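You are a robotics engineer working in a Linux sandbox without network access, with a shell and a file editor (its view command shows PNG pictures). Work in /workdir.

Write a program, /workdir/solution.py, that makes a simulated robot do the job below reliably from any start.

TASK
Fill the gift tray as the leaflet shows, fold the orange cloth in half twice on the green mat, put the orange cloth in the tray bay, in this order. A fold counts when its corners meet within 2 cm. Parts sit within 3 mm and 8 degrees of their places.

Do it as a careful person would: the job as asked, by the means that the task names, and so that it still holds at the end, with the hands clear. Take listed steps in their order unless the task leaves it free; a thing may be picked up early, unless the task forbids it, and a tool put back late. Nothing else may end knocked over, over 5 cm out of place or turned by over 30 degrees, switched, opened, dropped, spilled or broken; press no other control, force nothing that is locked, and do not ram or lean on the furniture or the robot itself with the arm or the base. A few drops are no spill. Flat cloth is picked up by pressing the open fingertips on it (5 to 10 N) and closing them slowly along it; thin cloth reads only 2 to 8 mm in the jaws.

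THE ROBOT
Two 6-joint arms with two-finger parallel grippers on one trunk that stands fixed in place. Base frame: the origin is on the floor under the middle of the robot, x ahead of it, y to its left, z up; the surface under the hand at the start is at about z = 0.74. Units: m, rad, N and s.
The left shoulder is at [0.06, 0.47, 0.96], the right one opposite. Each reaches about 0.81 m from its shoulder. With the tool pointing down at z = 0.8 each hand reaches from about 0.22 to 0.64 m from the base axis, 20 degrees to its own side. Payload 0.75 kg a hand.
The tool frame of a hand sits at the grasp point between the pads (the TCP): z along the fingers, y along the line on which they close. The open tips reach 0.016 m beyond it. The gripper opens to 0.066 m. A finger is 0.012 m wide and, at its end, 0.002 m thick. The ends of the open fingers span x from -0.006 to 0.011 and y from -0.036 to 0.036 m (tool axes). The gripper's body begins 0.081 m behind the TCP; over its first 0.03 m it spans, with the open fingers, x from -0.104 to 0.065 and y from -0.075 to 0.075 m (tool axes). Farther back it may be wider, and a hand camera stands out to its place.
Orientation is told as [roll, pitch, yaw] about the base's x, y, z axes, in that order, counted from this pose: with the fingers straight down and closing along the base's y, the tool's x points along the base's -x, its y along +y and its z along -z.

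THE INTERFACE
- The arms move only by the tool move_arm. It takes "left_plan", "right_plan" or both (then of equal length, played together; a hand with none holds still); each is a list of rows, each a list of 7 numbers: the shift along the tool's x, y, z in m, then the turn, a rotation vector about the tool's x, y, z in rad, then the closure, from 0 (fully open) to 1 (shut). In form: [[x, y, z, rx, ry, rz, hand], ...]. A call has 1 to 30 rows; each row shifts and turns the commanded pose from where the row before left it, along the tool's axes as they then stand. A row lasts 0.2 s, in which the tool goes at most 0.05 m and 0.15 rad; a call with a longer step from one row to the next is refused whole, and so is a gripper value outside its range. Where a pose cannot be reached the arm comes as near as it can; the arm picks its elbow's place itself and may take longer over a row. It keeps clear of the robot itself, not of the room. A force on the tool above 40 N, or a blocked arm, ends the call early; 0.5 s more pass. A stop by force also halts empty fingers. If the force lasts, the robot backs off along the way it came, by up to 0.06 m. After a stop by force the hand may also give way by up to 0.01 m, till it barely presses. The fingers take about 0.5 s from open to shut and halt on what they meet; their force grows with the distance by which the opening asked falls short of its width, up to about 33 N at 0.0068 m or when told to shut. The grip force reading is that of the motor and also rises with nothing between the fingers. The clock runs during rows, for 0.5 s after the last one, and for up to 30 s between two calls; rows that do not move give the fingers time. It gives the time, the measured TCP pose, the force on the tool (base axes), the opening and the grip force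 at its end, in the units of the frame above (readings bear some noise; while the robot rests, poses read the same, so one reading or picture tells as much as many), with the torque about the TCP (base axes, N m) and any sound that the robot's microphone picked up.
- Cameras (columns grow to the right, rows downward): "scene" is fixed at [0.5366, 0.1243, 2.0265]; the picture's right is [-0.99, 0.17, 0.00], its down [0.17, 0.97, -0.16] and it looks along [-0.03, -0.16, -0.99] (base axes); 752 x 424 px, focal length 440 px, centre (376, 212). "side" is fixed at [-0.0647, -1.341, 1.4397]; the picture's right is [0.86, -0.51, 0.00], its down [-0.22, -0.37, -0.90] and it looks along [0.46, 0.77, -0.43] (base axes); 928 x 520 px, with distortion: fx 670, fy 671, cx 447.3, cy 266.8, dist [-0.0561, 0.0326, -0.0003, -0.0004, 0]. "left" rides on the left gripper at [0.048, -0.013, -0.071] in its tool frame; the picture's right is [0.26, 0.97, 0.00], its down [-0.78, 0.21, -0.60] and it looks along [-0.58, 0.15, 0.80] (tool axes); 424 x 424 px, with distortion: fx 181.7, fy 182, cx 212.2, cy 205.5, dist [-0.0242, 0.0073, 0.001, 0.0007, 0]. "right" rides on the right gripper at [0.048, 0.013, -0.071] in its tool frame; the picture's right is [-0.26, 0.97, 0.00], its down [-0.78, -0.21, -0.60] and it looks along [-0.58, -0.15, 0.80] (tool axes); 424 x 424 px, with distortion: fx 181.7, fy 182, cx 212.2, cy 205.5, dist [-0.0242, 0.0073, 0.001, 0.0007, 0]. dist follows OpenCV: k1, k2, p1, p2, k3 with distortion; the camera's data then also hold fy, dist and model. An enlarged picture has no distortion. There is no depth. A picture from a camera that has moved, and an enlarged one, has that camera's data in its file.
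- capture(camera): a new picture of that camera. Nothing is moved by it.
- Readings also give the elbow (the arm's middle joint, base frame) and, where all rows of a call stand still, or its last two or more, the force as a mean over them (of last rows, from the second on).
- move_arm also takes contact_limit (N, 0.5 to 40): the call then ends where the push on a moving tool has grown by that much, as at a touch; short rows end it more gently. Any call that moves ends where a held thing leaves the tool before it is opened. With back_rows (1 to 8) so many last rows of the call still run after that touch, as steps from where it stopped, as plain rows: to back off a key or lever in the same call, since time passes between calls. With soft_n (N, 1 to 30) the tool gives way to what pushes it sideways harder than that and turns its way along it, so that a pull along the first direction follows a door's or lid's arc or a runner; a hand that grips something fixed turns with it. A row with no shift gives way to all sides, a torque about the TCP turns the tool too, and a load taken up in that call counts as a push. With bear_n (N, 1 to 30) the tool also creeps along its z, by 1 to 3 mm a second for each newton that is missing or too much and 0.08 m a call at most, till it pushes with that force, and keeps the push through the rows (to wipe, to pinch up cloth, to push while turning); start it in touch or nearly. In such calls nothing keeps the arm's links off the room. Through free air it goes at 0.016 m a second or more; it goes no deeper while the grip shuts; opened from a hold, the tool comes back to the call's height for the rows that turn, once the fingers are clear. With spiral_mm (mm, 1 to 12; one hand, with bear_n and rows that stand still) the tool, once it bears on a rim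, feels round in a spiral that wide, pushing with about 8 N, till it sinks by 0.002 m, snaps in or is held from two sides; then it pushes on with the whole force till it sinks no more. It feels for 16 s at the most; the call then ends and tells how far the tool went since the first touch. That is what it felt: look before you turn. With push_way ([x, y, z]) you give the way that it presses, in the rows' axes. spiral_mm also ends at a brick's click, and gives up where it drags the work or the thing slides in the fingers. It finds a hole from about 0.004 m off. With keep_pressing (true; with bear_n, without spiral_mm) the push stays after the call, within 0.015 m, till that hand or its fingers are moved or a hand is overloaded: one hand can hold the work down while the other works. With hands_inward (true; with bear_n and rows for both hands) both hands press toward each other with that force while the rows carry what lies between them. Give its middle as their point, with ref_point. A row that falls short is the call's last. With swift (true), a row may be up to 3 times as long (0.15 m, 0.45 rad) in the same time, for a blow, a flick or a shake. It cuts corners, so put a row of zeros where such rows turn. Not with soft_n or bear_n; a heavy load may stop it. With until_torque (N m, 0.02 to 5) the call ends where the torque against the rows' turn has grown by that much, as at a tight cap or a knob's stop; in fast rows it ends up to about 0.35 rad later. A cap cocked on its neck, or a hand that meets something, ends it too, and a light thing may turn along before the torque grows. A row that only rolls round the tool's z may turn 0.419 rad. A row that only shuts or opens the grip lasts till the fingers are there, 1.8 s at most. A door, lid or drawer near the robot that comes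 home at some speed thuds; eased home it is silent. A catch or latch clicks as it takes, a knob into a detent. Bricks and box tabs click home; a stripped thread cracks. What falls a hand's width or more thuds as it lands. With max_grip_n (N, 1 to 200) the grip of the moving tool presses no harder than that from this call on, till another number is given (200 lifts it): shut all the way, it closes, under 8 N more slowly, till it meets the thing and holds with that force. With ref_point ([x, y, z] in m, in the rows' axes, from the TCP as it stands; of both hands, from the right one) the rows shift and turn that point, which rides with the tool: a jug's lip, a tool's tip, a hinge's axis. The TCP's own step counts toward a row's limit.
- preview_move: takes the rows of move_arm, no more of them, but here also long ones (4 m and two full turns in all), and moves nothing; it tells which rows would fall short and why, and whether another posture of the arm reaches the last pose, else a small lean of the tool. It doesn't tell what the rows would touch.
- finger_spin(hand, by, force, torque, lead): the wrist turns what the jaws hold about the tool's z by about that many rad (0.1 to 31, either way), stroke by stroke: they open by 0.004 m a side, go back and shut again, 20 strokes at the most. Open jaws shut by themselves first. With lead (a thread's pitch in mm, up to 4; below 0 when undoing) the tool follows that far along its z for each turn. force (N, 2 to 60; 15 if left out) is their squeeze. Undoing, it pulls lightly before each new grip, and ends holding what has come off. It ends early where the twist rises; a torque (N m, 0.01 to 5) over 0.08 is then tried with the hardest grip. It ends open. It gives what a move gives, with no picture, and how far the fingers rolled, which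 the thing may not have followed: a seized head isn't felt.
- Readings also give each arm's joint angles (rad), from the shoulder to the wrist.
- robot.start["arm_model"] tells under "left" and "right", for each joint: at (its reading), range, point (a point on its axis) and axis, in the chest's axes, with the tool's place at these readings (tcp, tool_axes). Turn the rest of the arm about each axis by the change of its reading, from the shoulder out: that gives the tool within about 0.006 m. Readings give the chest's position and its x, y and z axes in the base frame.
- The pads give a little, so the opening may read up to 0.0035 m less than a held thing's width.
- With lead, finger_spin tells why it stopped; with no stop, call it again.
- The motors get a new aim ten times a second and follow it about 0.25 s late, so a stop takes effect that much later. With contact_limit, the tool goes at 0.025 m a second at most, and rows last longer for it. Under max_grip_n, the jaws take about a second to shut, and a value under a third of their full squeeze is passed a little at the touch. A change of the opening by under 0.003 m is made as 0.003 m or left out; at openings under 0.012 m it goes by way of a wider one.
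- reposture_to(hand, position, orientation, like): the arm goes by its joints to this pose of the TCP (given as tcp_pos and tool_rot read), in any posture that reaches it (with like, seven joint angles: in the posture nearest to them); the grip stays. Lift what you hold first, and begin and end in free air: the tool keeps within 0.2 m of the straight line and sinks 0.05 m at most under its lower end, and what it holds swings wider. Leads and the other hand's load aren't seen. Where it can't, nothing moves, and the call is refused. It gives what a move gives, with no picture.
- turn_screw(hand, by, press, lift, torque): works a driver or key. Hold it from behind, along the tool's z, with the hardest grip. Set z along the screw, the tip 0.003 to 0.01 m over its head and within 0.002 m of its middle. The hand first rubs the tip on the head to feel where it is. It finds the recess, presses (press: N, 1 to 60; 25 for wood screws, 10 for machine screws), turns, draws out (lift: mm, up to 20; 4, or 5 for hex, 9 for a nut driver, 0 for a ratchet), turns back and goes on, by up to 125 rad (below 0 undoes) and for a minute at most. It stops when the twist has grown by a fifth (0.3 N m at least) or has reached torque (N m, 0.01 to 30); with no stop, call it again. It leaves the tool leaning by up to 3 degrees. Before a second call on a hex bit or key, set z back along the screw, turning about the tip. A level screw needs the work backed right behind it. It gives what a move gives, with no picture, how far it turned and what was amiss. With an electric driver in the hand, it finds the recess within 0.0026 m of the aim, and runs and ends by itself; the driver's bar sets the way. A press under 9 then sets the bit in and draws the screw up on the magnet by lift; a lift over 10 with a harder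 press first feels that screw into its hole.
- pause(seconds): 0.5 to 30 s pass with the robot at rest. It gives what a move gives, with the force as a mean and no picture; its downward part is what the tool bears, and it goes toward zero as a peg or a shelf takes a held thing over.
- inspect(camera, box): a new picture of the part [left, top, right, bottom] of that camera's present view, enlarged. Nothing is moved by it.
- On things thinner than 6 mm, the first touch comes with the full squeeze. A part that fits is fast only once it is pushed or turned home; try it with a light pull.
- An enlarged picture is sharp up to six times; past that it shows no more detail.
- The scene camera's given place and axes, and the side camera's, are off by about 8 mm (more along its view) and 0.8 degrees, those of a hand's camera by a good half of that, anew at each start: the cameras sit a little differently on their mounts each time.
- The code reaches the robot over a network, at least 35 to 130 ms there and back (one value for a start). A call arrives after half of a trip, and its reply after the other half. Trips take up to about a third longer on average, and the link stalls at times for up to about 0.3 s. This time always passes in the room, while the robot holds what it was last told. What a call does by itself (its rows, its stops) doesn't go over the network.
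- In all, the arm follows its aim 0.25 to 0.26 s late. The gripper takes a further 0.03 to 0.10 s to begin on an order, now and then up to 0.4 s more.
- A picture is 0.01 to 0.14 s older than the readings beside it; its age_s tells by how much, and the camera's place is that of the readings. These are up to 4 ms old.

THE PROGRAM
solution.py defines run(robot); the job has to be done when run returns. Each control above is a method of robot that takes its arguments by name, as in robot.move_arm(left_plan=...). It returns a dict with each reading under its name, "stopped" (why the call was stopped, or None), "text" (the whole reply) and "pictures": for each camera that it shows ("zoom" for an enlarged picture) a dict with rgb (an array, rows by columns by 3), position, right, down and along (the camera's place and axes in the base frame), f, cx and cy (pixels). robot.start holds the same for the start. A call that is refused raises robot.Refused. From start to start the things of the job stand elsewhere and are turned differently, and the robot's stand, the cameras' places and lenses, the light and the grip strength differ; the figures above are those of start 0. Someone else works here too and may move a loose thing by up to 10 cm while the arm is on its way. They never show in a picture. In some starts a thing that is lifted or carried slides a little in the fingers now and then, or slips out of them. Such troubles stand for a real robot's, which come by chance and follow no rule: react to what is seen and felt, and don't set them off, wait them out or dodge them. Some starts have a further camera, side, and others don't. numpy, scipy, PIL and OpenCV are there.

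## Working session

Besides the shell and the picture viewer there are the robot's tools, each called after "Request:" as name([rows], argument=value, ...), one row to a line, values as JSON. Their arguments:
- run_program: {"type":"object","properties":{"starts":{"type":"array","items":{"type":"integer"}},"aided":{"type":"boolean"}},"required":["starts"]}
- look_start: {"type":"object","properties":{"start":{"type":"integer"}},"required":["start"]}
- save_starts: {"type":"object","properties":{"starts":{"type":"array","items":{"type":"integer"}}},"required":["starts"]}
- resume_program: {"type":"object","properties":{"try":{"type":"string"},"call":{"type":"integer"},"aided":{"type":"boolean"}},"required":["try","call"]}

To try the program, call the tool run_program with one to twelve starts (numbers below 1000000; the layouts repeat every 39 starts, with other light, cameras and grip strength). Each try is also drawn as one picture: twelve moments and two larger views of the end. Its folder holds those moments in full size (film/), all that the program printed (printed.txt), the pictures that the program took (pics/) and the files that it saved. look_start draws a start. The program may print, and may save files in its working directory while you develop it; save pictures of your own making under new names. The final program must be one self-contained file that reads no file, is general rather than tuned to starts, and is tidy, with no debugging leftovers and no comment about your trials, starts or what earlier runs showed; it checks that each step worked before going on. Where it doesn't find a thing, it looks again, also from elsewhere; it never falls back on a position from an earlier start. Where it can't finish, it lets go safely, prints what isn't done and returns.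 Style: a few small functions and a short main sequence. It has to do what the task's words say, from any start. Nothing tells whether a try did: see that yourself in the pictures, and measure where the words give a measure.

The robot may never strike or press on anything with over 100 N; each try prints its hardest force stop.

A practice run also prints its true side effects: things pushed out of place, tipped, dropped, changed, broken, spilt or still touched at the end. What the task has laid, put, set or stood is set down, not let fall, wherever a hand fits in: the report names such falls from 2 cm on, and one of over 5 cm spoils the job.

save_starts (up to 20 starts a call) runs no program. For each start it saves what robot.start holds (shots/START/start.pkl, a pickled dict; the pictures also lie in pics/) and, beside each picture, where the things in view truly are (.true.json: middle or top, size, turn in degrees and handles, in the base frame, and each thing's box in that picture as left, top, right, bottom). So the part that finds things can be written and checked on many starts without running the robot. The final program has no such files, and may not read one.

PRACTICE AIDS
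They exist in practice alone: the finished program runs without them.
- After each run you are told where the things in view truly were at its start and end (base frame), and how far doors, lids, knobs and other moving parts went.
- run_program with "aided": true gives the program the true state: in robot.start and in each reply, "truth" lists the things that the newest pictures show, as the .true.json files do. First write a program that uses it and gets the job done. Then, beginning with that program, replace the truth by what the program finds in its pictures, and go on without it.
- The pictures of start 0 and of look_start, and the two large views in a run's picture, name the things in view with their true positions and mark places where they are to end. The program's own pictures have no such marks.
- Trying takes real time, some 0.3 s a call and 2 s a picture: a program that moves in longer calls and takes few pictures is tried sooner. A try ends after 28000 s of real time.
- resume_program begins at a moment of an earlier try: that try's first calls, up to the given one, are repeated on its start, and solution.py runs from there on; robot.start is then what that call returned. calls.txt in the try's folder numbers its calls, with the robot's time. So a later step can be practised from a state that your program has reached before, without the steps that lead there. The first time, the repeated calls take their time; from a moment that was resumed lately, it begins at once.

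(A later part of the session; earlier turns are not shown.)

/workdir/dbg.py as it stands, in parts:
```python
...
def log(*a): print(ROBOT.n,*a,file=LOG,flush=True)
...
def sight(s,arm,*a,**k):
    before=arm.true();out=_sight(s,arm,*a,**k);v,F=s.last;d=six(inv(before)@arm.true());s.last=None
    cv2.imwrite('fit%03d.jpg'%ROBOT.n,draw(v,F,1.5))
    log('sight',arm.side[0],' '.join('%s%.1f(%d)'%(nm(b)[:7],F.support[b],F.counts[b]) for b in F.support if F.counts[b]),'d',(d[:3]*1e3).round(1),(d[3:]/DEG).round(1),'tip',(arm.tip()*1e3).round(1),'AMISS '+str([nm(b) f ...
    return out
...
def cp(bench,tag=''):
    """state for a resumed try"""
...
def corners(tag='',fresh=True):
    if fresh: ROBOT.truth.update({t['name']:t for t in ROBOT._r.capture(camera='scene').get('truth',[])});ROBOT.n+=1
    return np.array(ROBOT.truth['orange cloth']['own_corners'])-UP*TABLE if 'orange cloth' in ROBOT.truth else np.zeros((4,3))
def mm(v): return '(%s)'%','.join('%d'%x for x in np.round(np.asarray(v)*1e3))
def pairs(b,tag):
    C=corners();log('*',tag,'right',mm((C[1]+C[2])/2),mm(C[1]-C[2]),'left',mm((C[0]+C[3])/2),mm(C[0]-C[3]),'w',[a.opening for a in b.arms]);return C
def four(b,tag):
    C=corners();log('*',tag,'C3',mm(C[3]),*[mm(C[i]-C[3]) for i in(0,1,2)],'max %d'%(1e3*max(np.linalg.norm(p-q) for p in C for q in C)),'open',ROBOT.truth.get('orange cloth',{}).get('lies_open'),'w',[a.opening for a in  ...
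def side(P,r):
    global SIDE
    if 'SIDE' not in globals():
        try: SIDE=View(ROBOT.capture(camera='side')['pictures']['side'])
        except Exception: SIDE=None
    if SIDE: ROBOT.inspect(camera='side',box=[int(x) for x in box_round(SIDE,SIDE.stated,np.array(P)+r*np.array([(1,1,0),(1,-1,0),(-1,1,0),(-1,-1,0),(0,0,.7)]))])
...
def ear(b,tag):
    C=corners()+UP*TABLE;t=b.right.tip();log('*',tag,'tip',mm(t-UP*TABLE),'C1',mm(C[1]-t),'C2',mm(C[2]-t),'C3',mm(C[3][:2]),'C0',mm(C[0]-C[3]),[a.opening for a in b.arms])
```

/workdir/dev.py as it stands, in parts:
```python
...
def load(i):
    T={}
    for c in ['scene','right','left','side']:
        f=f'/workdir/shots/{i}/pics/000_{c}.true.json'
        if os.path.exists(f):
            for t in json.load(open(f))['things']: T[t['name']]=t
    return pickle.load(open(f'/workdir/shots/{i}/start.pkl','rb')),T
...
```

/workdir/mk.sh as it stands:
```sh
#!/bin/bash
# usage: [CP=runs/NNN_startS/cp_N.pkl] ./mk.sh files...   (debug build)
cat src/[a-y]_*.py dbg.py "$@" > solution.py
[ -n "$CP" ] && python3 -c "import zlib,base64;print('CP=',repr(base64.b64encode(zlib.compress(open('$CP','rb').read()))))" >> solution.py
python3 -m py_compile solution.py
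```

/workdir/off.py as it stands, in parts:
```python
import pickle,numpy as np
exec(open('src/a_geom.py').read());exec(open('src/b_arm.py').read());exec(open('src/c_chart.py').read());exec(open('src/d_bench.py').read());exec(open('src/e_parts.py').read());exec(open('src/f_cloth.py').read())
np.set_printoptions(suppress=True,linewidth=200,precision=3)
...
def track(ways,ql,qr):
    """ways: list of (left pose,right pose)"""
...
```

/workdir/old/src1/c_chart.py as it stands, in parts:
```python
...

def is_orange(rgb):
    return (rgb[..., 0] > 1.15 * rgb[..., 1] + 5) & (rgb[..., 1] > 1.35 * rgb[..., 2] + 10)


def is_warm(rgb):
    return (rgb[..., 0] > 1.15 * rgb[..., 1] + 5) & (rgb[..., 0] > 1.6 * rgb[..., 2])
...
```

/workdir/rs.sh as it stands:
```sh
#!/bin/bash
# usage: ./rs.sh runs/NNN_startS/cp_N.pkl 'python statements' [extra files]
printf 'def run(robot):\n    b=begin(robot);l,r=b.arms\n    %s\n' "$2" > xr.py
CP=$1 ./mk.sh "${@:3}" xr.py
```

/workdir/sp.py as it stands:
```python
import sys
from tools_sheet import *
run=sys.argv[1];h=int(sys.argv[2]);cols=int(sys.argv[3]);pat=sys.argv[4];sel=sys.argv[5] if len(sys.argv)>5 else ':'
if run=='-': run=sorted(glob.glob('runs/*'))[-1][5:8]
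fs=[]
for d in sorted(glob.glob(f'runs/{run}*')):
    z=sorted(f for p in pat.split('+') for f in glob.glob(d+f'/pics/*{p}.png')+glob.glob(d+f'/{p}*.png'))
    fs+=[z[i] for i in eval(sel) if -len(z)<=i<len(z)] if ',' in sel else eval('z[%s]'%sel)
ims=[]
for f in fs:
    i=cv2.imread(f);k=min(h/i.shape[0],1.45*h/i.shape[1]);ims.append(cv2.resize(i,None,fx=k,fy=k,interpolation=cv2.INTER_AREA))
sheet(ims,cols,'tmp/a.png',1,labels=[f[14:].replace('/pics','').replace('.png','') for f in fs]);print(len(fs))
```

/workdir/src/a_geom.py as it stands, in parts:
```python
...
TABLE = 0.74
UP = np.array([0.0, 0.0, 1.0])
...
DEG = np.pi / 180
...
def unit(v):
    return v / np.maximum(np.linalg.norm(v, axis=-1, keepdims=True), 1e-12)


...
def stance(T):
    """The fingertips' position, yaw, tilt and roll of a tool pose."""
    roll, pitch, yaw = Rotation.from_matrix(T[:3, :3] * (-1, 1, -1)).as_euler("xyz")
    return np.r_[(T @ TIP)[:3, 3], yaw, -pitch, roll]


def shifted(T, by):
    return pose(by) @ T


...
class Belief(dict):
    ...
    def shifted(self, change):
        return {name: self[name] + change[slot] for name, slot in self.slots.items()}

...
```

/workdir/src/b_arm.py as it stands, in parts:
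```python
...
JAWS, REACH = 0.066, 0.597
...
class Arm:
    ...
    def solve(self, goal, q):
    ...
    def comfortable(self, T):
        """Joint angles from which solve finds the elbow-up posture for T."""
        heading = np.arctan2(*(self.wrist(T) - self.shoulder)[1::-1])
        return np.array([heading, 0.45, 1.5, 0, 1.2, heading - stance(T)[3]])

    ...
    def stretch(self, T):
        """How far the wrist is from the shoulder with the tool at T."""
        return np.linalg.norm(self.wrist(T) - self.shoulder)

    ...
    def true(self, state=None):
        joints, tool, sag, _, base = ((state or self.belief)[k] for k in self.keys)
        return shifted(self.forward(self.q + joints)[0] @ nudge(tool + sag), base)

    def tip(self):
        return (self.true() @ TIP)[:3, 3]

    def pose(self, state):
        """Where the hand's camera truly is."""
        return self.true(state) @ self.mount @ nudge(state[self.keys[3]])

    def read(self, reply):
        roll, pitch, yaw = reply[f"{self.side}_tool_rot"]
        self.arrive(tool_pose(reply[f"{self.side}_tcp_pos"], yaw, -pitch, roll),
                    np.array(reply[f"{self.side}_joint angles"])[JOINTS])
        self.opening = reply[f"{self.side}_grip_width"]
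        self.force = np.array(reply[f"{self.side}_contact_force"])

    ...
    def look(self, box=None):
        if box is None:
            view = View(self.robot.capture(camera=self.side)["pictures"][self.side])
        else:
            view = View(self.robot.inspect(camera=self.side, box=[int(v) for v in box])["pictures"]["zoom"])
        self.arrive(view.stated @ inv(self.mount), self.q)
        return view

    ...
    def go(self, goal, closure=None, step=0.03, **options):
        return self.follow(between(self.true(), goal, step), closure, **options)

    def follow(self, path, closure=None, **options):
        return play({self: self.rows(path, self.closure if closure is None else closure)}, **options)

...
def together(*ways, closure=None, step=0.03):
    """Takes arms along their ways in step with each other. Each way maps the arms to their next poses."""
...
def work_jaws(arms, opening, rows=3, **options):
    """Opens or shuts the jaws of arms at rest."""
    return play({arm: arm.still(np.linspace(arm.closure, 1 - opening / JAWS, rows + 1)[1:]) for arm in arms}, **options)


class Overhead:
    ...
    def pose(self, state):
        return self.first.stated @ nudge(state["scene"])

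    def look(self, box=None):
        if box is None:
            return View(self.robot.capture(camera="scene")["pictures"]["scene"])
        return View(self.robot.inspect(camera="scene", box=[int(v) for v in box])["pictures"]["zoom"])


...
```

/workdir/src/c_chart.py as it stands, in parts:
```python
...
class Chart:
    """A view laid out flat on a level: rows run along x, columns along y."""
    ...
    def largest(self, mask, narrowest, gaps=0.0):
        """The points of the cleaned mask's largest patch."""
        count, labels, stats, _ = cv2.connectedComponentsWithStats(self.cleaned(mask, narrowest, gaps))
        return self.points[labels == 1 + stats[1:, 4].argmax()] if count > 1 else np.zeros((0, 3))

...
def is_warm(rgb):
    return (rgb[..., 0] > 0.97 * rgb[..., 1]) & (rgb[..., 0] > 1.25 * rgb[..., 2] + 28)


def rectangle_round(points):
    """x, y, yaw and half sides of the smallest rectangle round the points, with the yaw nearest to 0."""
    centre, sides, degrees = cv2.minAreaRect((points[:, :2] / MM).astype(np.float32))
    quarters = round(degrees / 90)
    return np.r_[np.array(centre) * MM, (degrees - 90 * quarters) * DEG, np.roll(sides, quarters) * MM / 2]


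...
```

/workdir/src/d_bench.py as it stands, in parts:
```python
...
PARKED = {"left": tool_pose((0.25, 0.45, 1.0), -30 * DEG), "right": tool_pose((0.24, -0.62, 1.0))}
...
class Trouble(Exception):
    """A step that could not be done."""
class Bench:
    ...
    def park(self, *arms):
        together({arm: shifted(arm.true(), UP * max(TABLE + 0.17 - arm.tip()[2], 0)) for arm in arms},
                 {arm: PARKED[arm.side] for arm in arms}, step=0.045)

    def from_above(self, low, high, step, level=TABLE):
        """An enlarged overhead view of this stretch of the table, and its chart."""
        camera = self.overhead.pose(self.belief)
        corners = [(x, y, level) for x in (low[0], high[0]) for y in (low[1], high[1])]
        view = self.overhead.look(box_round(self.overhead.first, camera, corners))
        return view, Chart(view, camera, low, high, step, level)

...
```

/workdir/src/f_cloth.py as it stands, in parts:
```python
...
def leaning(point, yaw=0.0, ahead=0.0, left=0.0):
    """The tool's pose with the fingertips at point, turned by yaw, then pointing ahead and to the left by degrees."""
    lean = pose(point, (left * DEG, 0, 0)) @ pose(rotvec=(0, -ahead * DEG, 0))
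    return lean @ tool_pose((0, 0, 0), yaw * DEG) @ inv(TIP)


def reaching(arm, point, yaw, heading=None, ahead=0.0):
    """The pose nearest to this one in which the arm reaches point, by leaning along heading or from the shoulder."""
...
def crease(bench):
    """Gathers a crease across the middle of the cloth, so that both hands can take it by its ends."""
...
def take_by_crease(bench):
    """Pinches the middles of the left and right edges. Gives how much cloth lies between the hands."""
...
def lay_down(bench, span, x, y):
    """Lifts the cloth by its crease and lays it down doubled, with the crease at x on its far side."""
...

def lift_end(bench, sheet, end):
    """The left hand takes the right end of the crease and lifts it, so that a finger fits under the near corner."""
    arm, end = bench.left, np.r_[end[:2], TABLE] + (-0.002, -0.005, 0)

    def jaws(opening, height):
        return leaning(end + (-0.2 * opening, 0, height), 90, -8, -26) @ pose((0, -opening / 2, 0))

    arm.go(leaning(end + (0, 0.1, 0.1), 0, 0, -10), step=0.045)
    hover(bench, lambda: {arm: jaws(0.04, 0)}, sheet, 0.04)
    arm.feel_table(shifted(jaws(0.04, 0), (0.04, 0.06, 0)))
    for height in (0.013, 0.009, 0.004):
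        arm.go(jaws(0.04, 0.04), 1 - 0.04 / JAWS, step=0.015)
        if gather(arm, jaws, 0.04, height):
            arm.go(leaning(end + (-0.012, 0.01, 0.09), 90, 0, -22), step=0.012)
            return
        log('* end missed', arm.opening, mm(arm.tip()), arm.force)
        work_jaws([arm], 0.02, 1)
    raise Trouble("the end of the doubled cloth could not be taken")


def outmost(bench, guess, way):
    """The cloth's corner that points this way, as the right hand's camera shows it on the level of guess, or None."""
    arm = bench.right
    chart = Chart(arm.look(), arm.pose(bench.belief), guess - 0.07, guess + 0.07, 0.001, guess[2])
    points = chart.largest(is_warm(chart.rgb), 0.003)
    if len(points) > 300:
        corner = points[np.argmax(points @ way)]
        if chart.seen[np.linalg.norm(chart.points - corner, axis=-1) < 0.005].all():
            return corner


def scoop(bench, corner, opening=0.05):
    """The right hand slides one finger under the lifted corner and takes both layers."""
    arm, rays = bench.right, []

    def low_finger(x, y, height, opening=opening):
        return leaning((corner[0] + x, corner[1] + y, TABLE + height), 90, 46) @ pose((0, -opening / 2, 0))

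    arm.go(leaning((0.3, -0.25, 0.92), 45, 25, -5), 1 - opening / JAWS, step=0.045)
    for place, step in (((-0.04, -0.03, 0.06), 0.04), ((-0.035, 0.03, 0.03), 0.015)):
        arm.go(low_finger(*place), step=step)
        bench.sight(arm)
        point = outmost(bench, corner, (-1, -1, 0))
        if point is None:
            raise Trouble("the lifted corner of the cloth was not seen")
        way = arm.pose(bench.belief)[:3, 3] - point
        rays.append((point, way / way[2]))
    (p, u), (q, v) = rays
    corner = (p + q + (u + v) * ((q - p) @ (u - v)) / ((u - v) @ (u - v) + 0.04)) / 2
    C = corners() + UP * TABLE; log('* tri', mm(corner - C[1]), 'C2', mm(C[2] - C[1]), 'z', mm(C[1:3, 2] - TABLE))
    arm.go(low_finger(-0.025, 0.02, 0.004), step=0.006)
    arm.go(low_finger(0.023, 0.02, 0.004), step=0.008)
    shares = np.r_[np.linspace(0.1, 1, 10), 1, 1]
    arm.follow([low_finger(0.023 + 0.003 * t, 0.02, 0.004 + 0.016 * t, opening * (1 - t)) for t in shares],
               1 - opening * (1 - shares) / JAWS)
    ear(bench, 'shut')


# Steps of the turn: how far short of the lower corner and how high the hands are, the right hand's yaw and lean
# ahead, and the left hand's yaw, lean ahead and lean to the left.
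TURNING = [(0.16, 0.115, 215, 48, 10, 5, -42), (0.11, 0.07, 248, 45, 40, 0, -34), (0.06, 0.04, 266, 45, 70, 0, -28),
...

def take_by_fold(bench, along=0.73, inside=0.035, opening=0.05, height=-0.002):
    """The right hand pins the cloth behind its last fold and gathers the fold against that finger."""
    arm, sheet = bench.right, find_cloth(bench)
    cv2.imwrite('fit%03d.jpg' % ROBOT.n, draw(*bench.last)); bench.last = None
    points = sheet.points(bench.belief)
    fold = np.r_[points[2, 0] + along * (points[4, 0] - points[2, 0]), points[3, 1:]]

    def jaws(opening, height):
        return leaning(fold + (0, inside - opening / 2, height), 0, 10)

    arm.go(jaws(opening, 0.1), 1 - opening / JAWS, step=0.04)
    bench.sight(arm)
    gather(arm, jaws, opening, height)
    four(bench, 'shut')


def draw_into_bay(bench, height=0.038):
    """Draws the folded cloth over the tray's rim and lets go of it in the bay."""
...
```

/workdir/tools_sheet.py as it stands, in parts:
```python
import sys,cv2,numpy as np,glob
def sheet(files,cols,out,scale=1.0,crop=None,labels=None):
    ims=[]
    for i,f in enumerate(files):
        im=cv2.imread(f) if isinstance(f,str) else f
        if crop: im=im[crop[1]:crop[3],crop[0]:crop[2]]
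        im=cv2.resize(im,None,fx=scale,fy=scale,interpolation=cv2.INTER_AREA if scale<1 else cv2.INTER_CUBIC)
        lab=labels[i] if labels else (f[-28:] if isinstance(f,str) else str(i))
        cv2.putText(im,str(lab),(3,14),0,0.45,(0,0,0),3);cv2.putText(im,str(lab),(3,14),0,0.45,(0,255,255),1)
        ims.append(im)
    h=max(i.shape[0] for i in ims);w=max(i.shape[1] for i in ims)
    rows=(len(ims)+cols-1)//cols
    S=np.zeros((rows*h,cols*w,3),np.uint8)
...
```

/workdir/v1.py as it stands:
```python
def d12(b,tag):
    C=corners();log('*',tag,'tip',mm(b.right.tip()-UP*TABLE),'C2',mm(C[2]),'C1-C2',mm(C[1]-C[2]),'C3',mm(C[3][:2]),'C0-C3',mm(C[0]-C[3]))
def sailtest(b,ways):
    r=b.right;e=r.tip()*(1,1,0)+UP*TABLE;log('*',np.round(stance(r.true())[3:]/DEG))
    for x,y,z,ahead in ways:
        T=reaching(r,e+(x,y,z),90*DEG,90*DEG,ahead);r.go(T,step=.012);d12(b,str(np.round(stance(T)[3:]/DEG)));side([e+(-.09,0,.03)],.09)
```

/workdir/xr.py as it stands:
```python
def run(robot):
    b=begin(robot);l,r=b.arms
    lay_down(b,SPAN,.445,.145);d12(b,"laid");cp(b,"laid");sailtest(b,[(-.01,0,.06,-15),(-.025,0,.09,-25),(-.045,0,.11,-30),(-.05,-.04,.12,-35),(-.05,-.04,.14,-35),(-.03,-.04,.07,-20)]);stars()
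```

View /workdir/tmp/a.png

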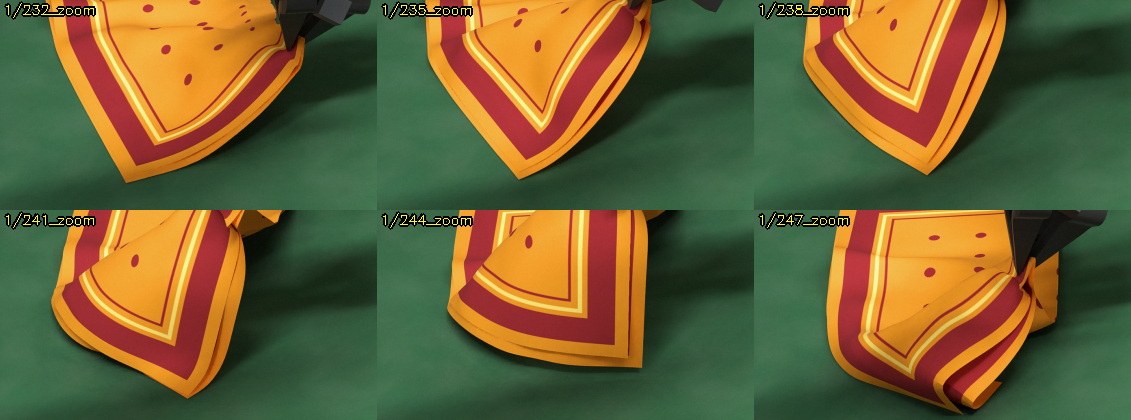

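```bash
cd /workdir; ls runs/120_start1/*.pkl; cat >> v1.py <<'E'
def hang(b,ways,r0=.13):
    r=b.right
    for x,y,z,yaw,ahead,left in ways:
        T=leaning((x,y,TABLE+z),yaw,ahead,left);r.go(T,step=.012);d12(b,'%d %.2f'%(yaw,r.stretch(T)));side([(.39,y+.06,TABLE+.04)],r0)
E
./rs.sh runs/120_start1/cp_195.pkl 'hang(b,[(.435,-.03,.06,90,0,-5),(.425,-.05,.09,90,0,-12),(.42,-.05,.12,80,0,-12),(.40,-.06,.16,60,0,0),(.38,-.06,.18,30,0,0),(.36,-.05,.185,0,0,0),(.35,0,.185,-30,0,10),(.36,.05,.18,-60,0,20),(.38,.08,.17,-90,0,25)]);stars()' v1.py
```

```text
runs/120_start1/cp_195.pkl
```

Request:
resume_program(try="120_start1", call=195, aided=true)

```text
start 1: the program ran to its end; ended at 306 s after 28 calls; force stops 0; side effects: gift cloth is still touched; picture: runs/121_start1/film.png
truly, at the start (base frame, m): incense stand middle [0.493, -0.096, 0.757], turned 58.0 degrees; blue powder jar middle [0.398, -0.11, 0.765], turned -89.0 degrees; brass bell middle [0.353, -0.034, 0.779], turned 152.0 degrees; green powder jar middle [0.579, -0.018, 0.765], turned -121.0 degrees; brass candlestick middle [0.477, -0.012, 0.763], turned -71.0 degrees; white candle middle [0.261, -0.127, 0.765], turned -165.0 degrees; stubby incense stick middle [0.26, -0.024, 0.758], turned -95.0 degrees; orange cloth middle [0.484, 0.206, 0.742], its own corners [[0.321, 0.377, 0.74], [0.307, 0.048, 0.74], [0.647, 0.033, 0.74], [0.661, 0.363, 0.74]], 100% lying open; green mat top [0.547, 0.02, 0.74], turned -90.0 degrees; tray bay top [0.365, -0.285, 0.745], turned -90.0 degrees; red-lined gift tray middle [0.396, -0.285, 0.752], turned -90.0 degrees
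truly, at the end (base frame, m): incense stand middle [0.511, -0.191, 0.769], turned 57.0 degrees; blue powder jar middle [0.511, -0.232, 0.777], turned -80.0 degrees; brass bell middle [0.513, -0.283, 0.791], turned 151.0 degrees; green powder jar middle [0.511, -0.331, 0.777], turned 148.0 degrees; brass candlestick middle [0.512, -0.377, 0.775], turned -56.0 degrees; white candle middle [0.513, -0.377, 0.807], turned -166.0 degrees; stubby incense stick middle [0.512, -0.191, 0.792], turned -96.0 degrees; orange cloth middle [0.374, 0.071, 0.793], its own corners [[0.34, 0.158, 0.741], [0.383, 0.128, 0.797], [0.382, 0.145, 0.802], [0.333, 0.152, 0.74]], 20% lying open; green mat top [0.547, 0.02, 0.74], turned -90.0 degrees; tray bay top [0.365, -0.285, 0.745], turned -90.0 degrees; red-lined gift tray middle [0.396, -0.285, 0.752], turned -90.0 degrees
197 * 90 0.60 tip (435,-33,55) C2 (302,-69,14) C1-C2 (-1,6,0) C3 (304,270) C0-C3 (4,3,1)
201 * 90 0.60 tip (425,-50,94) C2 (306,-98,32) C1-C2 (-1,6,-2) C3 (311,237) C0-C3 (4,4,0)
204 * 80 0.60 tip (416,-57,116) C2 (312,-119,38) C1-C2 (0,6,-2) C3 (314,214) C0-C3 (4,4,0)
207 * 60 0.56 tip (400,-58,162) C2 (358,-129,43) C1-C2 (0,10,0) C3 (322,194) C0-C3 (4,5,0)
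210 * 30 0.55 tip (380,-59,179) C2 (334,-143,70) C1-C2 (4,10,0) C3 (327,163) C0-C3 (4,5,0)
213 * 0 0.55 tip (360,-50,187) C2 (277,-103,79) C1-C2 (8,1,2) C3 (330,157) C0-C3 (5,6,1)
216 * -30 0.55 tip (349,2,183) C2 (275,10,63) C1-C2 (1,-7,4) C3 (333,152) C0-C3 (6,6,0)
219 * -60 0.56 tip (361,48,177) C2 (347,106,59) C1-C2 (-8,-12,-3) C3 (333,152) C0-C3 (6,6,1)
222 * -90 0.57 tip (380,80,174) C2 (377,149,63) C1-C2 (3,-18,-6) C3 (333,152) C0-C3 (7,6,1)
```

```bash
cd /workdir; python3 sp.py - 300 3 zoom :
```

```text
9
```

View /workdir/tmp/a.png

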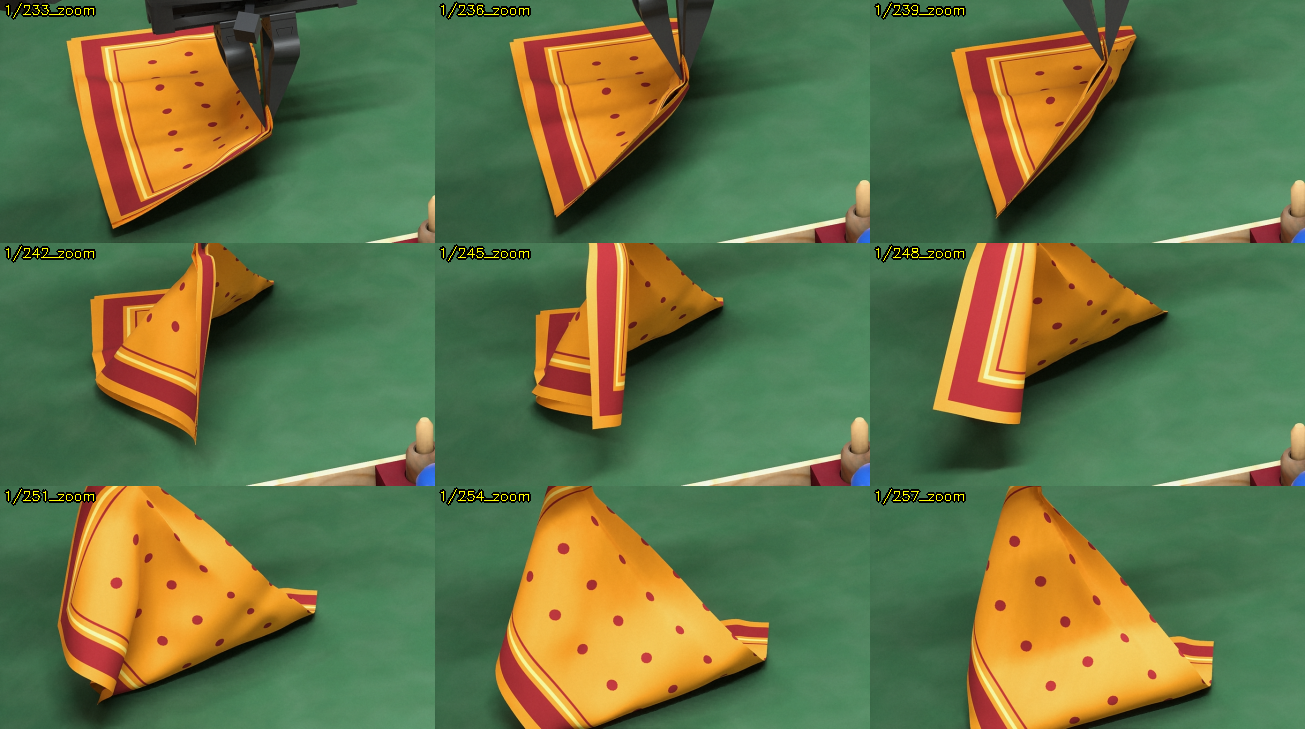

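```bash
cd /workdir; cat > /tmp/k1.py <<'E'
exec(open('off.py').read())
import json,glob
ts=[]
for s in range(39):
    t=[x for x in json.load(open(glob.glob(f'shots/{s}/pics/*scene.true.json')[0])) if x['name']=='orange cloth'] if isinstance(json.load(open(glob.glob(f'shots/{s}/pics/*scene.true.json')[0])),list) else [x for x in json.load(open(glob.glob(f'shots/{s}/pics/*scene.true.json')[0]))['things'] if x['name']=='orange cloth']
    C=np.array(t[0]['own_corners']);a=unit(C[2]+C[3]-C[0]-C[1]);yaw=np.arctan2(a[1],a[0]);l=np.cross(UP,a)
    p=(C[1]+C[2])/2+.022*l;T=reaching(Rr,p,yaw+90*DEG,yaw+90*DEG);q=(C[0]+C[3])/2-.022*l;U=reaching(L,q,yaw-90*DEG,yaw-90*DEG)
    ts.append((s,*np.round(p[:2]*1e3),round(yaw/DEG),round(stance(T)[4]/DEG),round(stance(U)[4]/DEG)))
ts=np.array(ts).astype(int);print(ts[np.argsort(ts[:,4])].T)
span=.125
def H(x,y,h,yaw,ahead,hd,*far,rise=0):
    l=pose((x,y,TABLE+h),UP*hd*DEG)@leaning((0,0,0),yaw,ahead)
    return l,leaning((x+np.sqrt(span**2-rise**2),y,TABLE+h+rise),*far)
W=[(leaning((.32,-.08,TABLE+.035),-90,46),leaning((.415,-.055,TABLE+.075),90,0,-10)),
H(.31,-.10,.08,-65,50,0,70,0,-10,rise=.03),H(.31,-.12,.12,-30,50,-8,35,0,-5,rise=.02),H(.305,-.125,.155,5,50,-15,0,0,0),
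H(.33,-.085,.115,35,48,-5,-30,0,5),H(.33,-.035,.07,68,45,0,-60,0,10),H(.33,.015,.04,86,45,0,-85,0,18),H(.33,.045,.026,88,45,0,-90,0,25),H(.33,.07,.016,88,45,0,-90,0,30)]
track(W,L.solve(W[0][0],L.comfortable(W[0][0])),Rr.solve(W[0][1],Rr.comfortable(W[0][1])))
E
python3 /tmp/k1.py
```

```text
[[   2   15   30   20   25   27   38   10    0    5   34    8   18   37   24   19   21   12   14   26   35    7   13    3   31   36   29   33   28   11   23   16    6    1    4   17   22    9   32]
 [ 417  460  450  475  409  496  413  406  393  464  405  417  424  416  434  421  499  414  428  529  478  501  445  472  439  483  448  403  454  473  401  417  435  478  436  452  494  462  475]
 [ -71  -66 -134  -93  -34 -125  -26   -5    3  -51   -3  -10   -3    8  -13    1  -73   32   16  -81  -20  -45   11  -17   19  -14   25   91   22    0  116  113  102   62  115   97   15   89   76]
 [   4    5    4   16    5    4   -6    3   -3    5    0   -3   -6  -15   11    8    6   -3    6    0    4    4    6   10   12    5   10   -7   13   16   -9   -7   -7   -2   -6    4   14   13    9]
 [   0    0    0    0    0    0    0    1    1    2    2    2    5    6    6    7    7   12   13   14   15   16   16   16   19   20   22   25   26   28   31   34   35   37   40   48   49   49   49]
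 [   0    0    0    0    0    0    0    0    0    0    0    0    0    0    0    0    0    0    0    0    0    0    0    0    0    0    0    0    0    0    0    0    0    0    0    0    0    0    0]]
gap 42 low 44 126 stretch 0.564 0.582 q5 46 88 [175.  46.  70.] [ -6.  88. -37.]
gap 47 low 80 158 stretch 0.580 0.577 q5 50 86 [175.  56.  92.] [ -7.  86. -21.]
gap 59 low 113 192 stretch 0.581 0.562 q5 53 81 [175.  54. 119.] [-4. 82. 10.]
gap 49 low 151 212 stretch 0.578 0.545 q5 50 77 [175.  52. 146.] [ 0. 77. 43.]
gap 59 low 113 167 stretch 0.565 0.551 q5 50 73 [175.  91. 175.] [ 4. 73. 71.]
gap 65 low 77 118 stretch 0.547 0.563 q5 123 67 [175. 126. 175.] [  8.  68. 102.]
gap 65 low 49 84 stretch 0.503 0.573 q5 125 60 [175. 126. 175.] [ 14.  61. 126.]
gap 66 low 36 65 stretch 0.453 0.577 q5 125 55 [175. 126. 175.] [ 21.  55. 127.]
gap 66 low 26 47 stretch 0.428 0.583 q5 125 52 [175. 126. 175.] [ 25.  52. 125.]
```

```bash
cd /workdir; cat > /tmp/k1.py <<'E'
exec(open('off.py').read())
span=.125
def H(x,y,h,yaw,ahead,hd,*far,rise=0):
    l=pose((x,y,TABLE+h),UP*hd*DEG)@leaning((0,0,0),yaw,ahead)
    return l,leaning((x+np.sqrt(span**2-rise**2),y,TABLE+h+rise),*far)
S=leaning((.415,-.055,TABLE+.075),90,0,-10)
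W=[(PARKED['left'],S),(leaning((.3,.1,.92),-60,25),S),(leaning((.27,-.05,TABLE+.07),-90,46),S),(leaning((.32,-.08,TABLE+.035),-90,46),S),
H(.31,-.10,.08,-65,50,0,70,0,-10,rise=.03),H(.31,-.12,.12,-30,50,-8,35,0,-5,rise=.02),H(.305,-.125,.155,5,50,-15,0,0,0),
H(.33,-.085,.115,35,48,-5,-30,0,5),H(.33,-.035,.07,68,45,0,-60,0,10),H(.33,.015,.04,86,45,0,-85,0,18),H(.33,.045,.026,88,45,0,-90,0,25),H(.33,.07,.016,88,45,0,-90,0,30)]
track(W,L.solve(W[0][0],L.comfortable(W[0][0])),Rr.solve(W[0][1],Rr.comfortable(W[0][1])))
print(np.round(L.limits/DEG))
E
python3 /tmp/k1.py
```

```text
gap 278 low 300 126 stretch 0.307 0.582 q5 80 88 [ -0.  81. -24.] [ -6.  88. -37.]
gap 56 low 211 126 stretch 0.432 0.582 q5 59 88 [-27.  59.  21.] [ -6.  88. -37.]
gap 47 low 79 126 stretch 0.526 0.582 q5 60 88 [-52.  66.  19.] [ -6.  88. -37.]
gap 42 low 44 126 stretch 0.564 0.582 q5 65 88 [-51.  66.  12.] [ -6.  88. -37.]
gap 47 low 80 158 stretch 0.580 0.577 q5 66 86 [-52.  73.  33.] [ -7.  86. -21.]
gap 59 low 113 192 stretch 0.581 0.562 q5 68 81 [-52.  69.  60.] [-4. 82. 10.]
gap 49 low 151 212 stretch 0.578 0.545 q5 62 77 [-52.  63.  90.] [ 0. 77. 43.]
gap 59 low 113 167 stretch 0.565 0.551 q5 63 73 [-52.  64. 130.] [ 4. 73. 71.]
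gap 65 low 77 118 stretch 0.547 0.563 q5 59 67 [-53.  59. 174.] [  8.  68. 102.]
gap 65 low 49 84 stretch 0.503 0.573 q5 52 60 [-60.  52. 175.] [ 14.  61. 126.]
gap 66 low 36 65 stretch 0.453 0.577 q5 48 55 [-65.  49. 175.] [ 21.  55. 127.]
gap 66 low 26 47 stretch 0.428 0.583 q5 46 52 [-70.  46. 175.] [ 25.  52. 125.]
[[-175.  175.]
 [-104.   70.]
 [   2.  178.]
 [-175.  175.]
 [-105.  126.]
 [-175.  175.]]
```

```bash
cd /workdir; python3 - <<'E'
p='src/f_cloth.py';s=open(p).read()
a=s.index('def lift_end(');b=s.index('def take_by_fold(')
new='''def outmost(bench, guess, way):
    """The cloth's corner that points this way, as the left hand's camera shows it on the level of guess, or None."""
    arm = bench.left
    chart = Chart(arm.look(), arm.pose(bench.belief), guess - 0.07, guess + 0.07, 0.001, guess[2])
    points = chart.largest(is_orange(chart.rgb), 0.003)
    if len(points) > 150:
        corner = points[np.argmax(points @ way)]
        if chart.seen[np.linalg.norm(chart.points - corner, axis=-1) < 0.005].all():
            return corner


def scoop(bench, opening=0.056):
    """The right hand tips its end of the cloth up; the left one slides a finger under the corner and takes it."""
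    arm, rays = bench.left, []
    bench.right.go(leaning((0.415, -0.05, TABLE + 0.075), 90, 0, -10), step=0.012)
    corner = bench.right.tip() + (-0.125, -0.045, -0.05)

    def low_finger(*shift, opening=opening):
        return leaning(corner + shift, 97, 46) @ pose((0, -opening / 2, 0))

    together(*[{arm: leaning((0.3, y, 0.96), yaw, ahead)} for y, yaw, ahead in
               ((0.35, -95, 0), (0.25, -160, 0), (0.12, -225, 15), (0.02, -255, 30))],
             closure=1 - opening / JAWS, step=0.045)
    for place in ((-0.035, -0.015, 0.05), (-0.03, 0.035, 0.01)):
        arm.go(low_finger(*place), step=0.025)
        bench.sight(arm)
        point = outmost(bench, corner, (-1, -1, 0))
        if point is None:
            raise Trouble("the lifted corner of the cloth was not seen")
        way = arm.pose(bench.belief)[:3, 3] - point
        rays.append((point, way / way[2]))
    (p, u), (q, v) = rays
    corner = (p + q + (u + v) * ((q - p) @ (u - v)) / ((u - v) @ (u - v) + 0.04)) / 2
    C = corners() + UP * TABLE; log('* tri', mm(corner - C[2]), 'C2', mm(C[2] - UP * TABLE), 'C1', mm(C[1] - C[2]))
    along = unit((bench.right.tip() - corner) * (1, 1, 0))
    inside = 0.024 * along + 0.02 * np.cross(UP, along)
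    low = UP * max(-0.02, TABLE + 0.003 - corner[2])
    together(*[{arm: low_finger(*inside + low + (x, 0, 0))} for x in (-0.045, 0)], step=0.008)
    side([corner + (.04, 0, 0)], .06)
    shares = np.r_[np.linspace(0.1, 1, 10), 1, 1]
    arm.follow([low_finger(*inside + low * (1 - t), opening=opening * (1 - t)) for t in shares],
               1 - opening * (1 - shares) / JAWS)
    ear(bench, 'shut'); side([corner + (.04, 0, 0)], .06)


# Steps of the turn: how far short of the lower corner and how high the hands are, the left hand's yaw and lean
# ahead, and the right hand's yaw.
TURNING = [(0.16, 0.115, 215, 48, -30), (0.11, 0.07, 248, 45, -60), (0.06, 0.04, 266, 45, -85),
           (0.03, 0.026, 268, 45, -90)]


def turn_over(bench, dx=0.02):
    """Both hands draw the right end up and back, then pull it low over the rest till the corners meet."""
    left, right = bench.arms
    span = np.linalg.norm(left.tip() - right.tip())
    log('* span %.3f' % span)

    def hands(x, y, height, yaw, ahead, far_yaw, heading=0.0, rise=0.0, more=0.008):
        far = np.array([x + np.sqrt((span + more) ** 2 - rise ** 2), y, TABLE + height + rise])
        return {left: pose((x, y, TABLE + height), UP * heading * DEG) @ leaning((0, 0, 0), yaw, ahead),
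                right: reaching(right, far, far_yaw * DEG)}

    together(hands(0.31, -0.095, 0.075, 115, 50, 70, rise=0.03, more=0.002),
             hands(0.31, -0.115, 0.12, 150, 50, 35, -8, rise=0.02, more=0.005),
             hands(0.31, -0.125, 0.155, 185, 50, 0, -15), step=0.012)
    ear(bench, 'hung'); side([left.tip() + (.06, 0.05, -.07)], .13)
    corner = np.array([0.315, 0.085, TABLE + 0.002])
    for back, *rest in TURNING:
        seen = outmost(bench, corner, (-1, 1, 0))
        corner = corner if seen is None else seen
        C = corners(); log('* C3', mm(C[3][:2]), mm(C[0] - C[3]), 'seen', seen is not None and mm((seen - C[3])[:2]))
        together(hands(corner[0] + dx, corner[1] - back, *rest), step=0.012); side([left.tip() * (1, 1, 0) + (.06, 0, .77)], .11)
    cp(bench, 'turned')
    return corner


def let_fall(bench, corner, dx=0.02, short=0.014):
    """The right hand lets go; the left one lays its corner on the lower one and draws back."""
    left, right = bench.arms
    right.go(shifted(right.true(), (0, 0.012, -0.008)), step=0.008)
    work_jaws([right], 0.016, 1)
    far = right.tip()
    bench.park(right); side([far - (.06, 0.03, .01)], .11)
    seen = outmost(bench, corner, (-1, 1, 0))
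    corner = corner if seen is None else seen
    C = corners(); log('* C3', mm(C[3][:2]), mm(C[0] - C[3]), 'seen', seen is not None and mm((seen - C[3])[:2]))
    point = corner + (dx, -short, 0.016)
    left.go(leaning(point, 268, 45), step=0.006)
    ear(bench, 'laid'); t = left.tip()
    work_jaws([left], 0.016, 1)
    left.go(shifted(left.true(), (-0.035, 0, 0.004)), step=0.01)
    bench.park(left); side([far - (.06, 0.03, .01)], .11)
    C = four(bench, 'FOLD2'); log('* fell', mm((C[1] - t)[:2]), mm((C[2] - t)[:2]))


'''
s=s[:a]+new+s[b:]
s=s.replace("def take_by_fold(bench, along=0.73,","def take_by_fold(bench, along=0.85,")
open(p,'w').write(s)
p='src/c_chart.py';s=open(p).read()
s=s.replace('''def rectangle_round(''','''def is_orange(rgb):
    return is_warm(rgb) & (rgb[..., 1] > 1.5 * rgb[..., 2] + 8)


def rectangle_round(''')
open(p,'w').write(s)
p='dbg.py';s=open(p).read()
s=s.replace("t=b.right.tip();log('*',tag,'tip'","t=b.left.tip();log('*',tag,'tip'")
open(p,'w').write(s)
E
cat > y5.py <<'E'
def fold1(b):
    crease(b);s=take_by_crease(b);cp(b,"pinched %.3f"%s);lay_down(b,s,.445,.145);pairs(b,"laid");cp(b,"fold1")
def fold2(b):
    scoop(b);cp(b,'scooped');flip(b)
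def flip(b):
    b.corner=turn_over(b);let_fall(b,b.corner);b.from_above((.24,-.17),(.52,.14),.01);cp(b,'fold2')
def bay(b,**k):
    take_by_fold(b,**k);cp(b,'loop');draw_into_bay(b);four(b,'BAY');x,y=b.belief['tray'][:2];b.from_above((x-.16,y-.13),(x+.1,y+.13),.01)
E
./rs.sh runs/120_start1/cp_195.pkl 'fold2(b);stars()' y5.py
```

```text
(no output)
```

Request:
resume_program(try="120_start1", call=195, aided=true)

```text
start 1: the program ran to its end; ended at 357 s after 50 calls; force stops 1, the hardest at 57 N; side effects: none; picture: runs/122_start1/film.png
truly, at the start (base frame, m): incense stand middle [0.493, -0.096, 0.757], turned 58.0 degrees; blue powder jar middle [0.398, -0.11, 0.765], turned -89.0 degrees; brass bell middle [0.353, -0.034, 0.779], turned 152.0 degrees; green powder jar middle [0.579, -0.018, 0.765], turned -121.0 degrees; brass candlestick middle [0.477, -0.012, 0.763], turned -71.0 degrees; white candle middle [0.261, -0.127, 0.765], turned -165.0 degrees; stubby incense stick middle [0.26, -0.024, 0.758], turned -95.0 degrees; orange cloth middle [0.484, 0.206, 0.742], its own corners [[0.321, 0.377, 0.74], [0.307, 0.048, 0.74], [0.647, 0.033, 0.74], [0.661, 0.363, 0.74]], 100% lying open; green mat top [0.547, 0.02, 0.74], turned -90.0 degrees; tray bay top [0.365, -0.285, 0.745], turned -90.0 degrees; red-lined gift tray middle [0.396, -0.285, 0.752], turned -90.0 degrees
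truly, at the end (base frame, m): incense stand middle [0.511, -0.191, 0.769], turned 57.0 degrees; blue powder jar middle [0.511, -0.232, 0.777], turned -80.0 degrees; brass bell middle [0.513, -0.283, 0.791], turned 151.0 degrees; green powder jar middle [0.511, -0.331, 0.777], turned 148.0 degrees; brass candlestick middle [0.512, -0.377, 0.775], turned -56.0 degrees; white candle middle [0.513, -0.377, 0.807], turned -166.0 degrees; stubby incense stick middle [0.512, -0.191, 0.792], turned -96.0 degrees; orange cloth middle [0.438, 0.051, 0.747], its own corners [[0.32, 0.172, 0.74], [0.405, -0.047, 0.746], [0.409, -0.073, 0.753], [0.317, 0.168, 0.74]], 36% lying open; green mat top [0.547, 0.02, 0.74], turned -90.0 degrees; tray bay top [0.365, -0.285, 0.745], turned -90.0 degrees; gold parcel middle [0.337, -0.675, 0.757], turned -85.0 degrees; wick packet middle [0.447, -0.675, 0.755], turned -93.0 degrees; teal box lid flap middle [0.412, -0.783, 0.741], turned to 0.0 degrees (shut 90.0, open 0.0); teal box left lid wing middle [0.276, -0.896, 0.741], turned to 0.0 degrees (shut 90.0, open 0.0); teal box lid middle [0.412, -0.899, 0.741], turned to 0.0 degrees (shut 90.0, open 0.0)
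truly, parts that move: teal box lid flap turns from 90 (shut) to 0 (open) degrees: 0 at the start, 0 to 0 on the way, 0 at the end; teal box left lid wing turns from 90 (shut) to 0 (open) degrees: 0 at the start, 0 to 0 on the way, 0 at the end; teal box lid turns from 90 (shut) to 0 (open) degrees: 0 at the start, 0 to 0 on the way, 0 at the end
196 WRIST left 68 0.502 [  74.   23.   79.  -30.   71. -173.]
198 WRIST left 70 0.576 [  84.   59.   47.  -48.   75. -165.]
202 STOP?  left hand out of reach, approached as far as the arm can: row 2 (row 2: the arm would meet the robot's body; short by 0.014 m and 0.0 rad)
205 * tri (26,29,10) C2 (301,-94,10) C1 (-2,5,0)
206 STOP?  left hand out of reach, approached as far as the arm can: row 3 (row 3: the arm would meet the robot's body; short by 0.006 m and 0.0 rad)
209 STOP stopped in row 4 (left hand): the force on the tool passed its limit a (273,-75,829) (411,-47,835)
210 * shut tip (281,-96,88) C1 (18,7,-78) C2 (20,1,-77) C3 (307,244) C0 (4,3,0) [0.0395, 0.0017]
211 * span 0.144
212 STOP?  left hand out of reach, approached as far as the arm can: row 1 (row 1: the arm would meet the robot's body; short by 0.011 m and 0.07 rad)
213 * hung tip (281,-96,88) C1 (16,4,-80) C2 (18,-1,-80) C3 (309,241) C0 (4,4,0) [0.0, 0.0017]
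216 * C3 (309,239) (4,3,0) seen False
216 WRIST left 22 0.722 [  78.   70.    2.  -56.  119. -107.]
217 STOP?  left hand out of reach, approached as far as the arm can: row 23 (row 23: joint 6 at its end (1 is at the shoulder); short by 0.004 m and 0.105 rad)
220 * C3 (322,188) (3,4,0) seen False
220 WRIST left 116 0.673 [  76.   70.    2.  -64.  126. -100.]
221 STOP?  left hand out of reach, approached as far as the arm can: row 6 (row 6: joint 5 at its end (1 is at the shoulder); short by 0.005 m and 0.07 rad)
224 * C3 (324,182) (4,5,0) seen False
224 WRIST left 49 0.615 [  74.   42.   92.  -59.   49. -175.]
229 * C3 (323,181) (4,5,0) seen (35,-144)
229 WRIST left 30 0.564 [  70.   47.   84.  -61.   46. -175.]
237 * C3 (318,168) (3,4,0) seen (65,-159)
239 * laid tip (400,-8,15) C1 (5,-39,-8) C2 (8,-64,-1) C3 (317,167) C0 (3,5,0) [0.0, 0.0157]
240 WRIST left 44 0.497 [  71.   48.   84.  -61.   45. -169.]
242 STOP?  left hand out of reach, approached as far as the arm can: row 22 (row 22: joint 6 at its end (1 is at the shoulder); short by 0.002 m and 0.105 rad)
244 * FOLD2 C3 (317,168,0) (3,4,0) (88,-215,6) (92,-241,13) max 260 open 0.36 w [0.016, 0.0157]
244 * fell (5,-39) (9,-65)
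```

```bash
cd /workdir; python3 sp.py - 270 4 zoom :
```

```text
10
```

View /workdir/tmp/a.png

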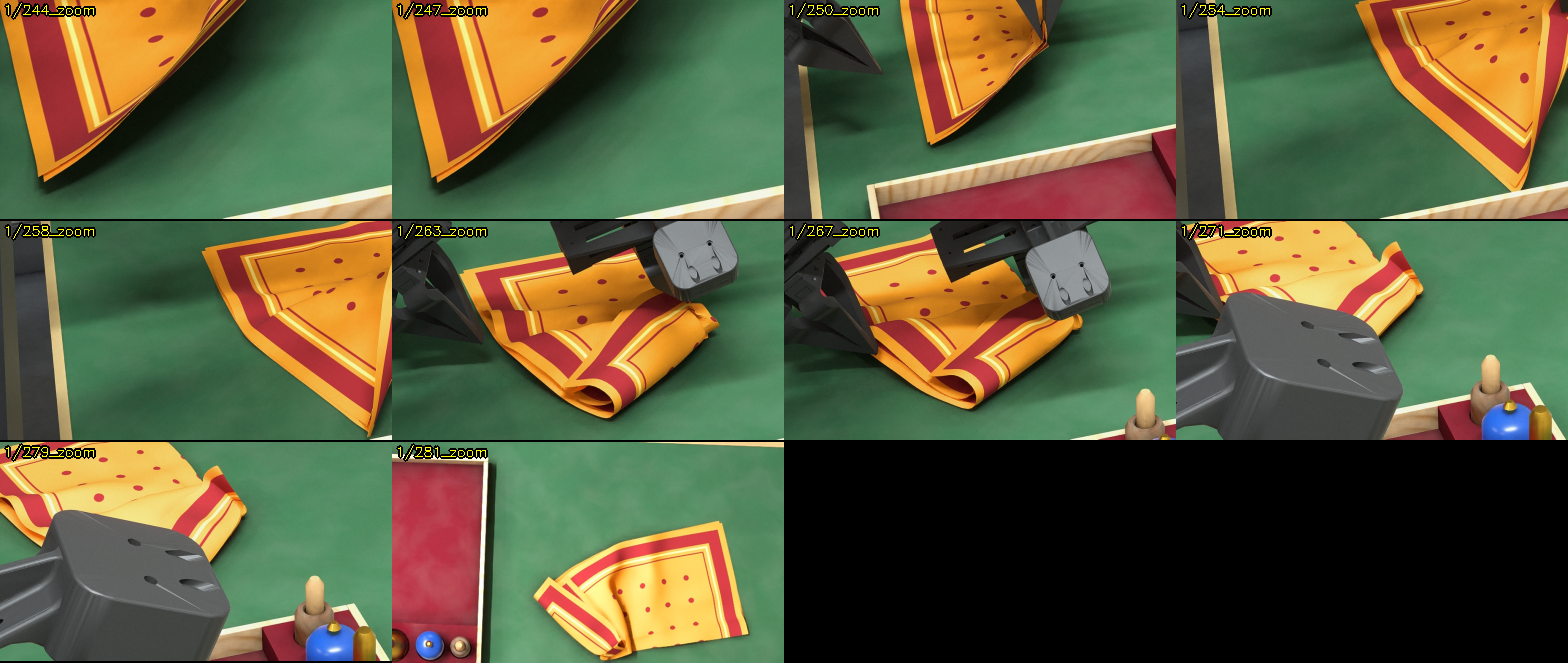

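```bash
cd /workdir; ls runs/122_start1/pics | grep -v json | tr '\n' ' '; ls runs/122_start1/film; python3 - <<'E'
import cv2,glob,numpy as np
f=sorted(glob.glob('runs/122_start1/pics/*side.png'))[0];a=cv2.imread(f)
g=sorted(glob.glob('runs/122_start1/pics/*scene.png'));b=cv2.imread(g[1])
b=cv2.resize(b[0:330,250:650],None,fx=520/330,fy=520/330)
cv2.imwrite('tmp/a.png',np.hstack([a,b[:520]]));print(f,g[1])
E
```

```text
230_scene.png 235_left.png 236_left.png 239_left.png 240_left.png 241_scene.png 243_side.png 244_zoom.png 246_scene.png 247_zoom.png 249_scene.png 250_zoom.png 251_left.png 252_scene.png 254_zoom.png 255_left.png 256_scene.png 258_zoom.png 259_left.png 260_scene.png 263_zoom.png 264_left.png 265_scene.png 267_zoom.png 271_zoom.png 272_left.png 273_scene.png 275_scene.png 279_zoom.png 280_scene.png 281_zoom.png 00_289s.png
01_289s.png
02_305s.png
03_309s.png
04_310s.png
05_311s.png
06_317s.png
07_319s.png
08_328s.png
09_349s.png
10_357s.png
11_357s.png
runs/122_start1/pics/243_side.png runs/122_start1/pics/241_scene.png
```

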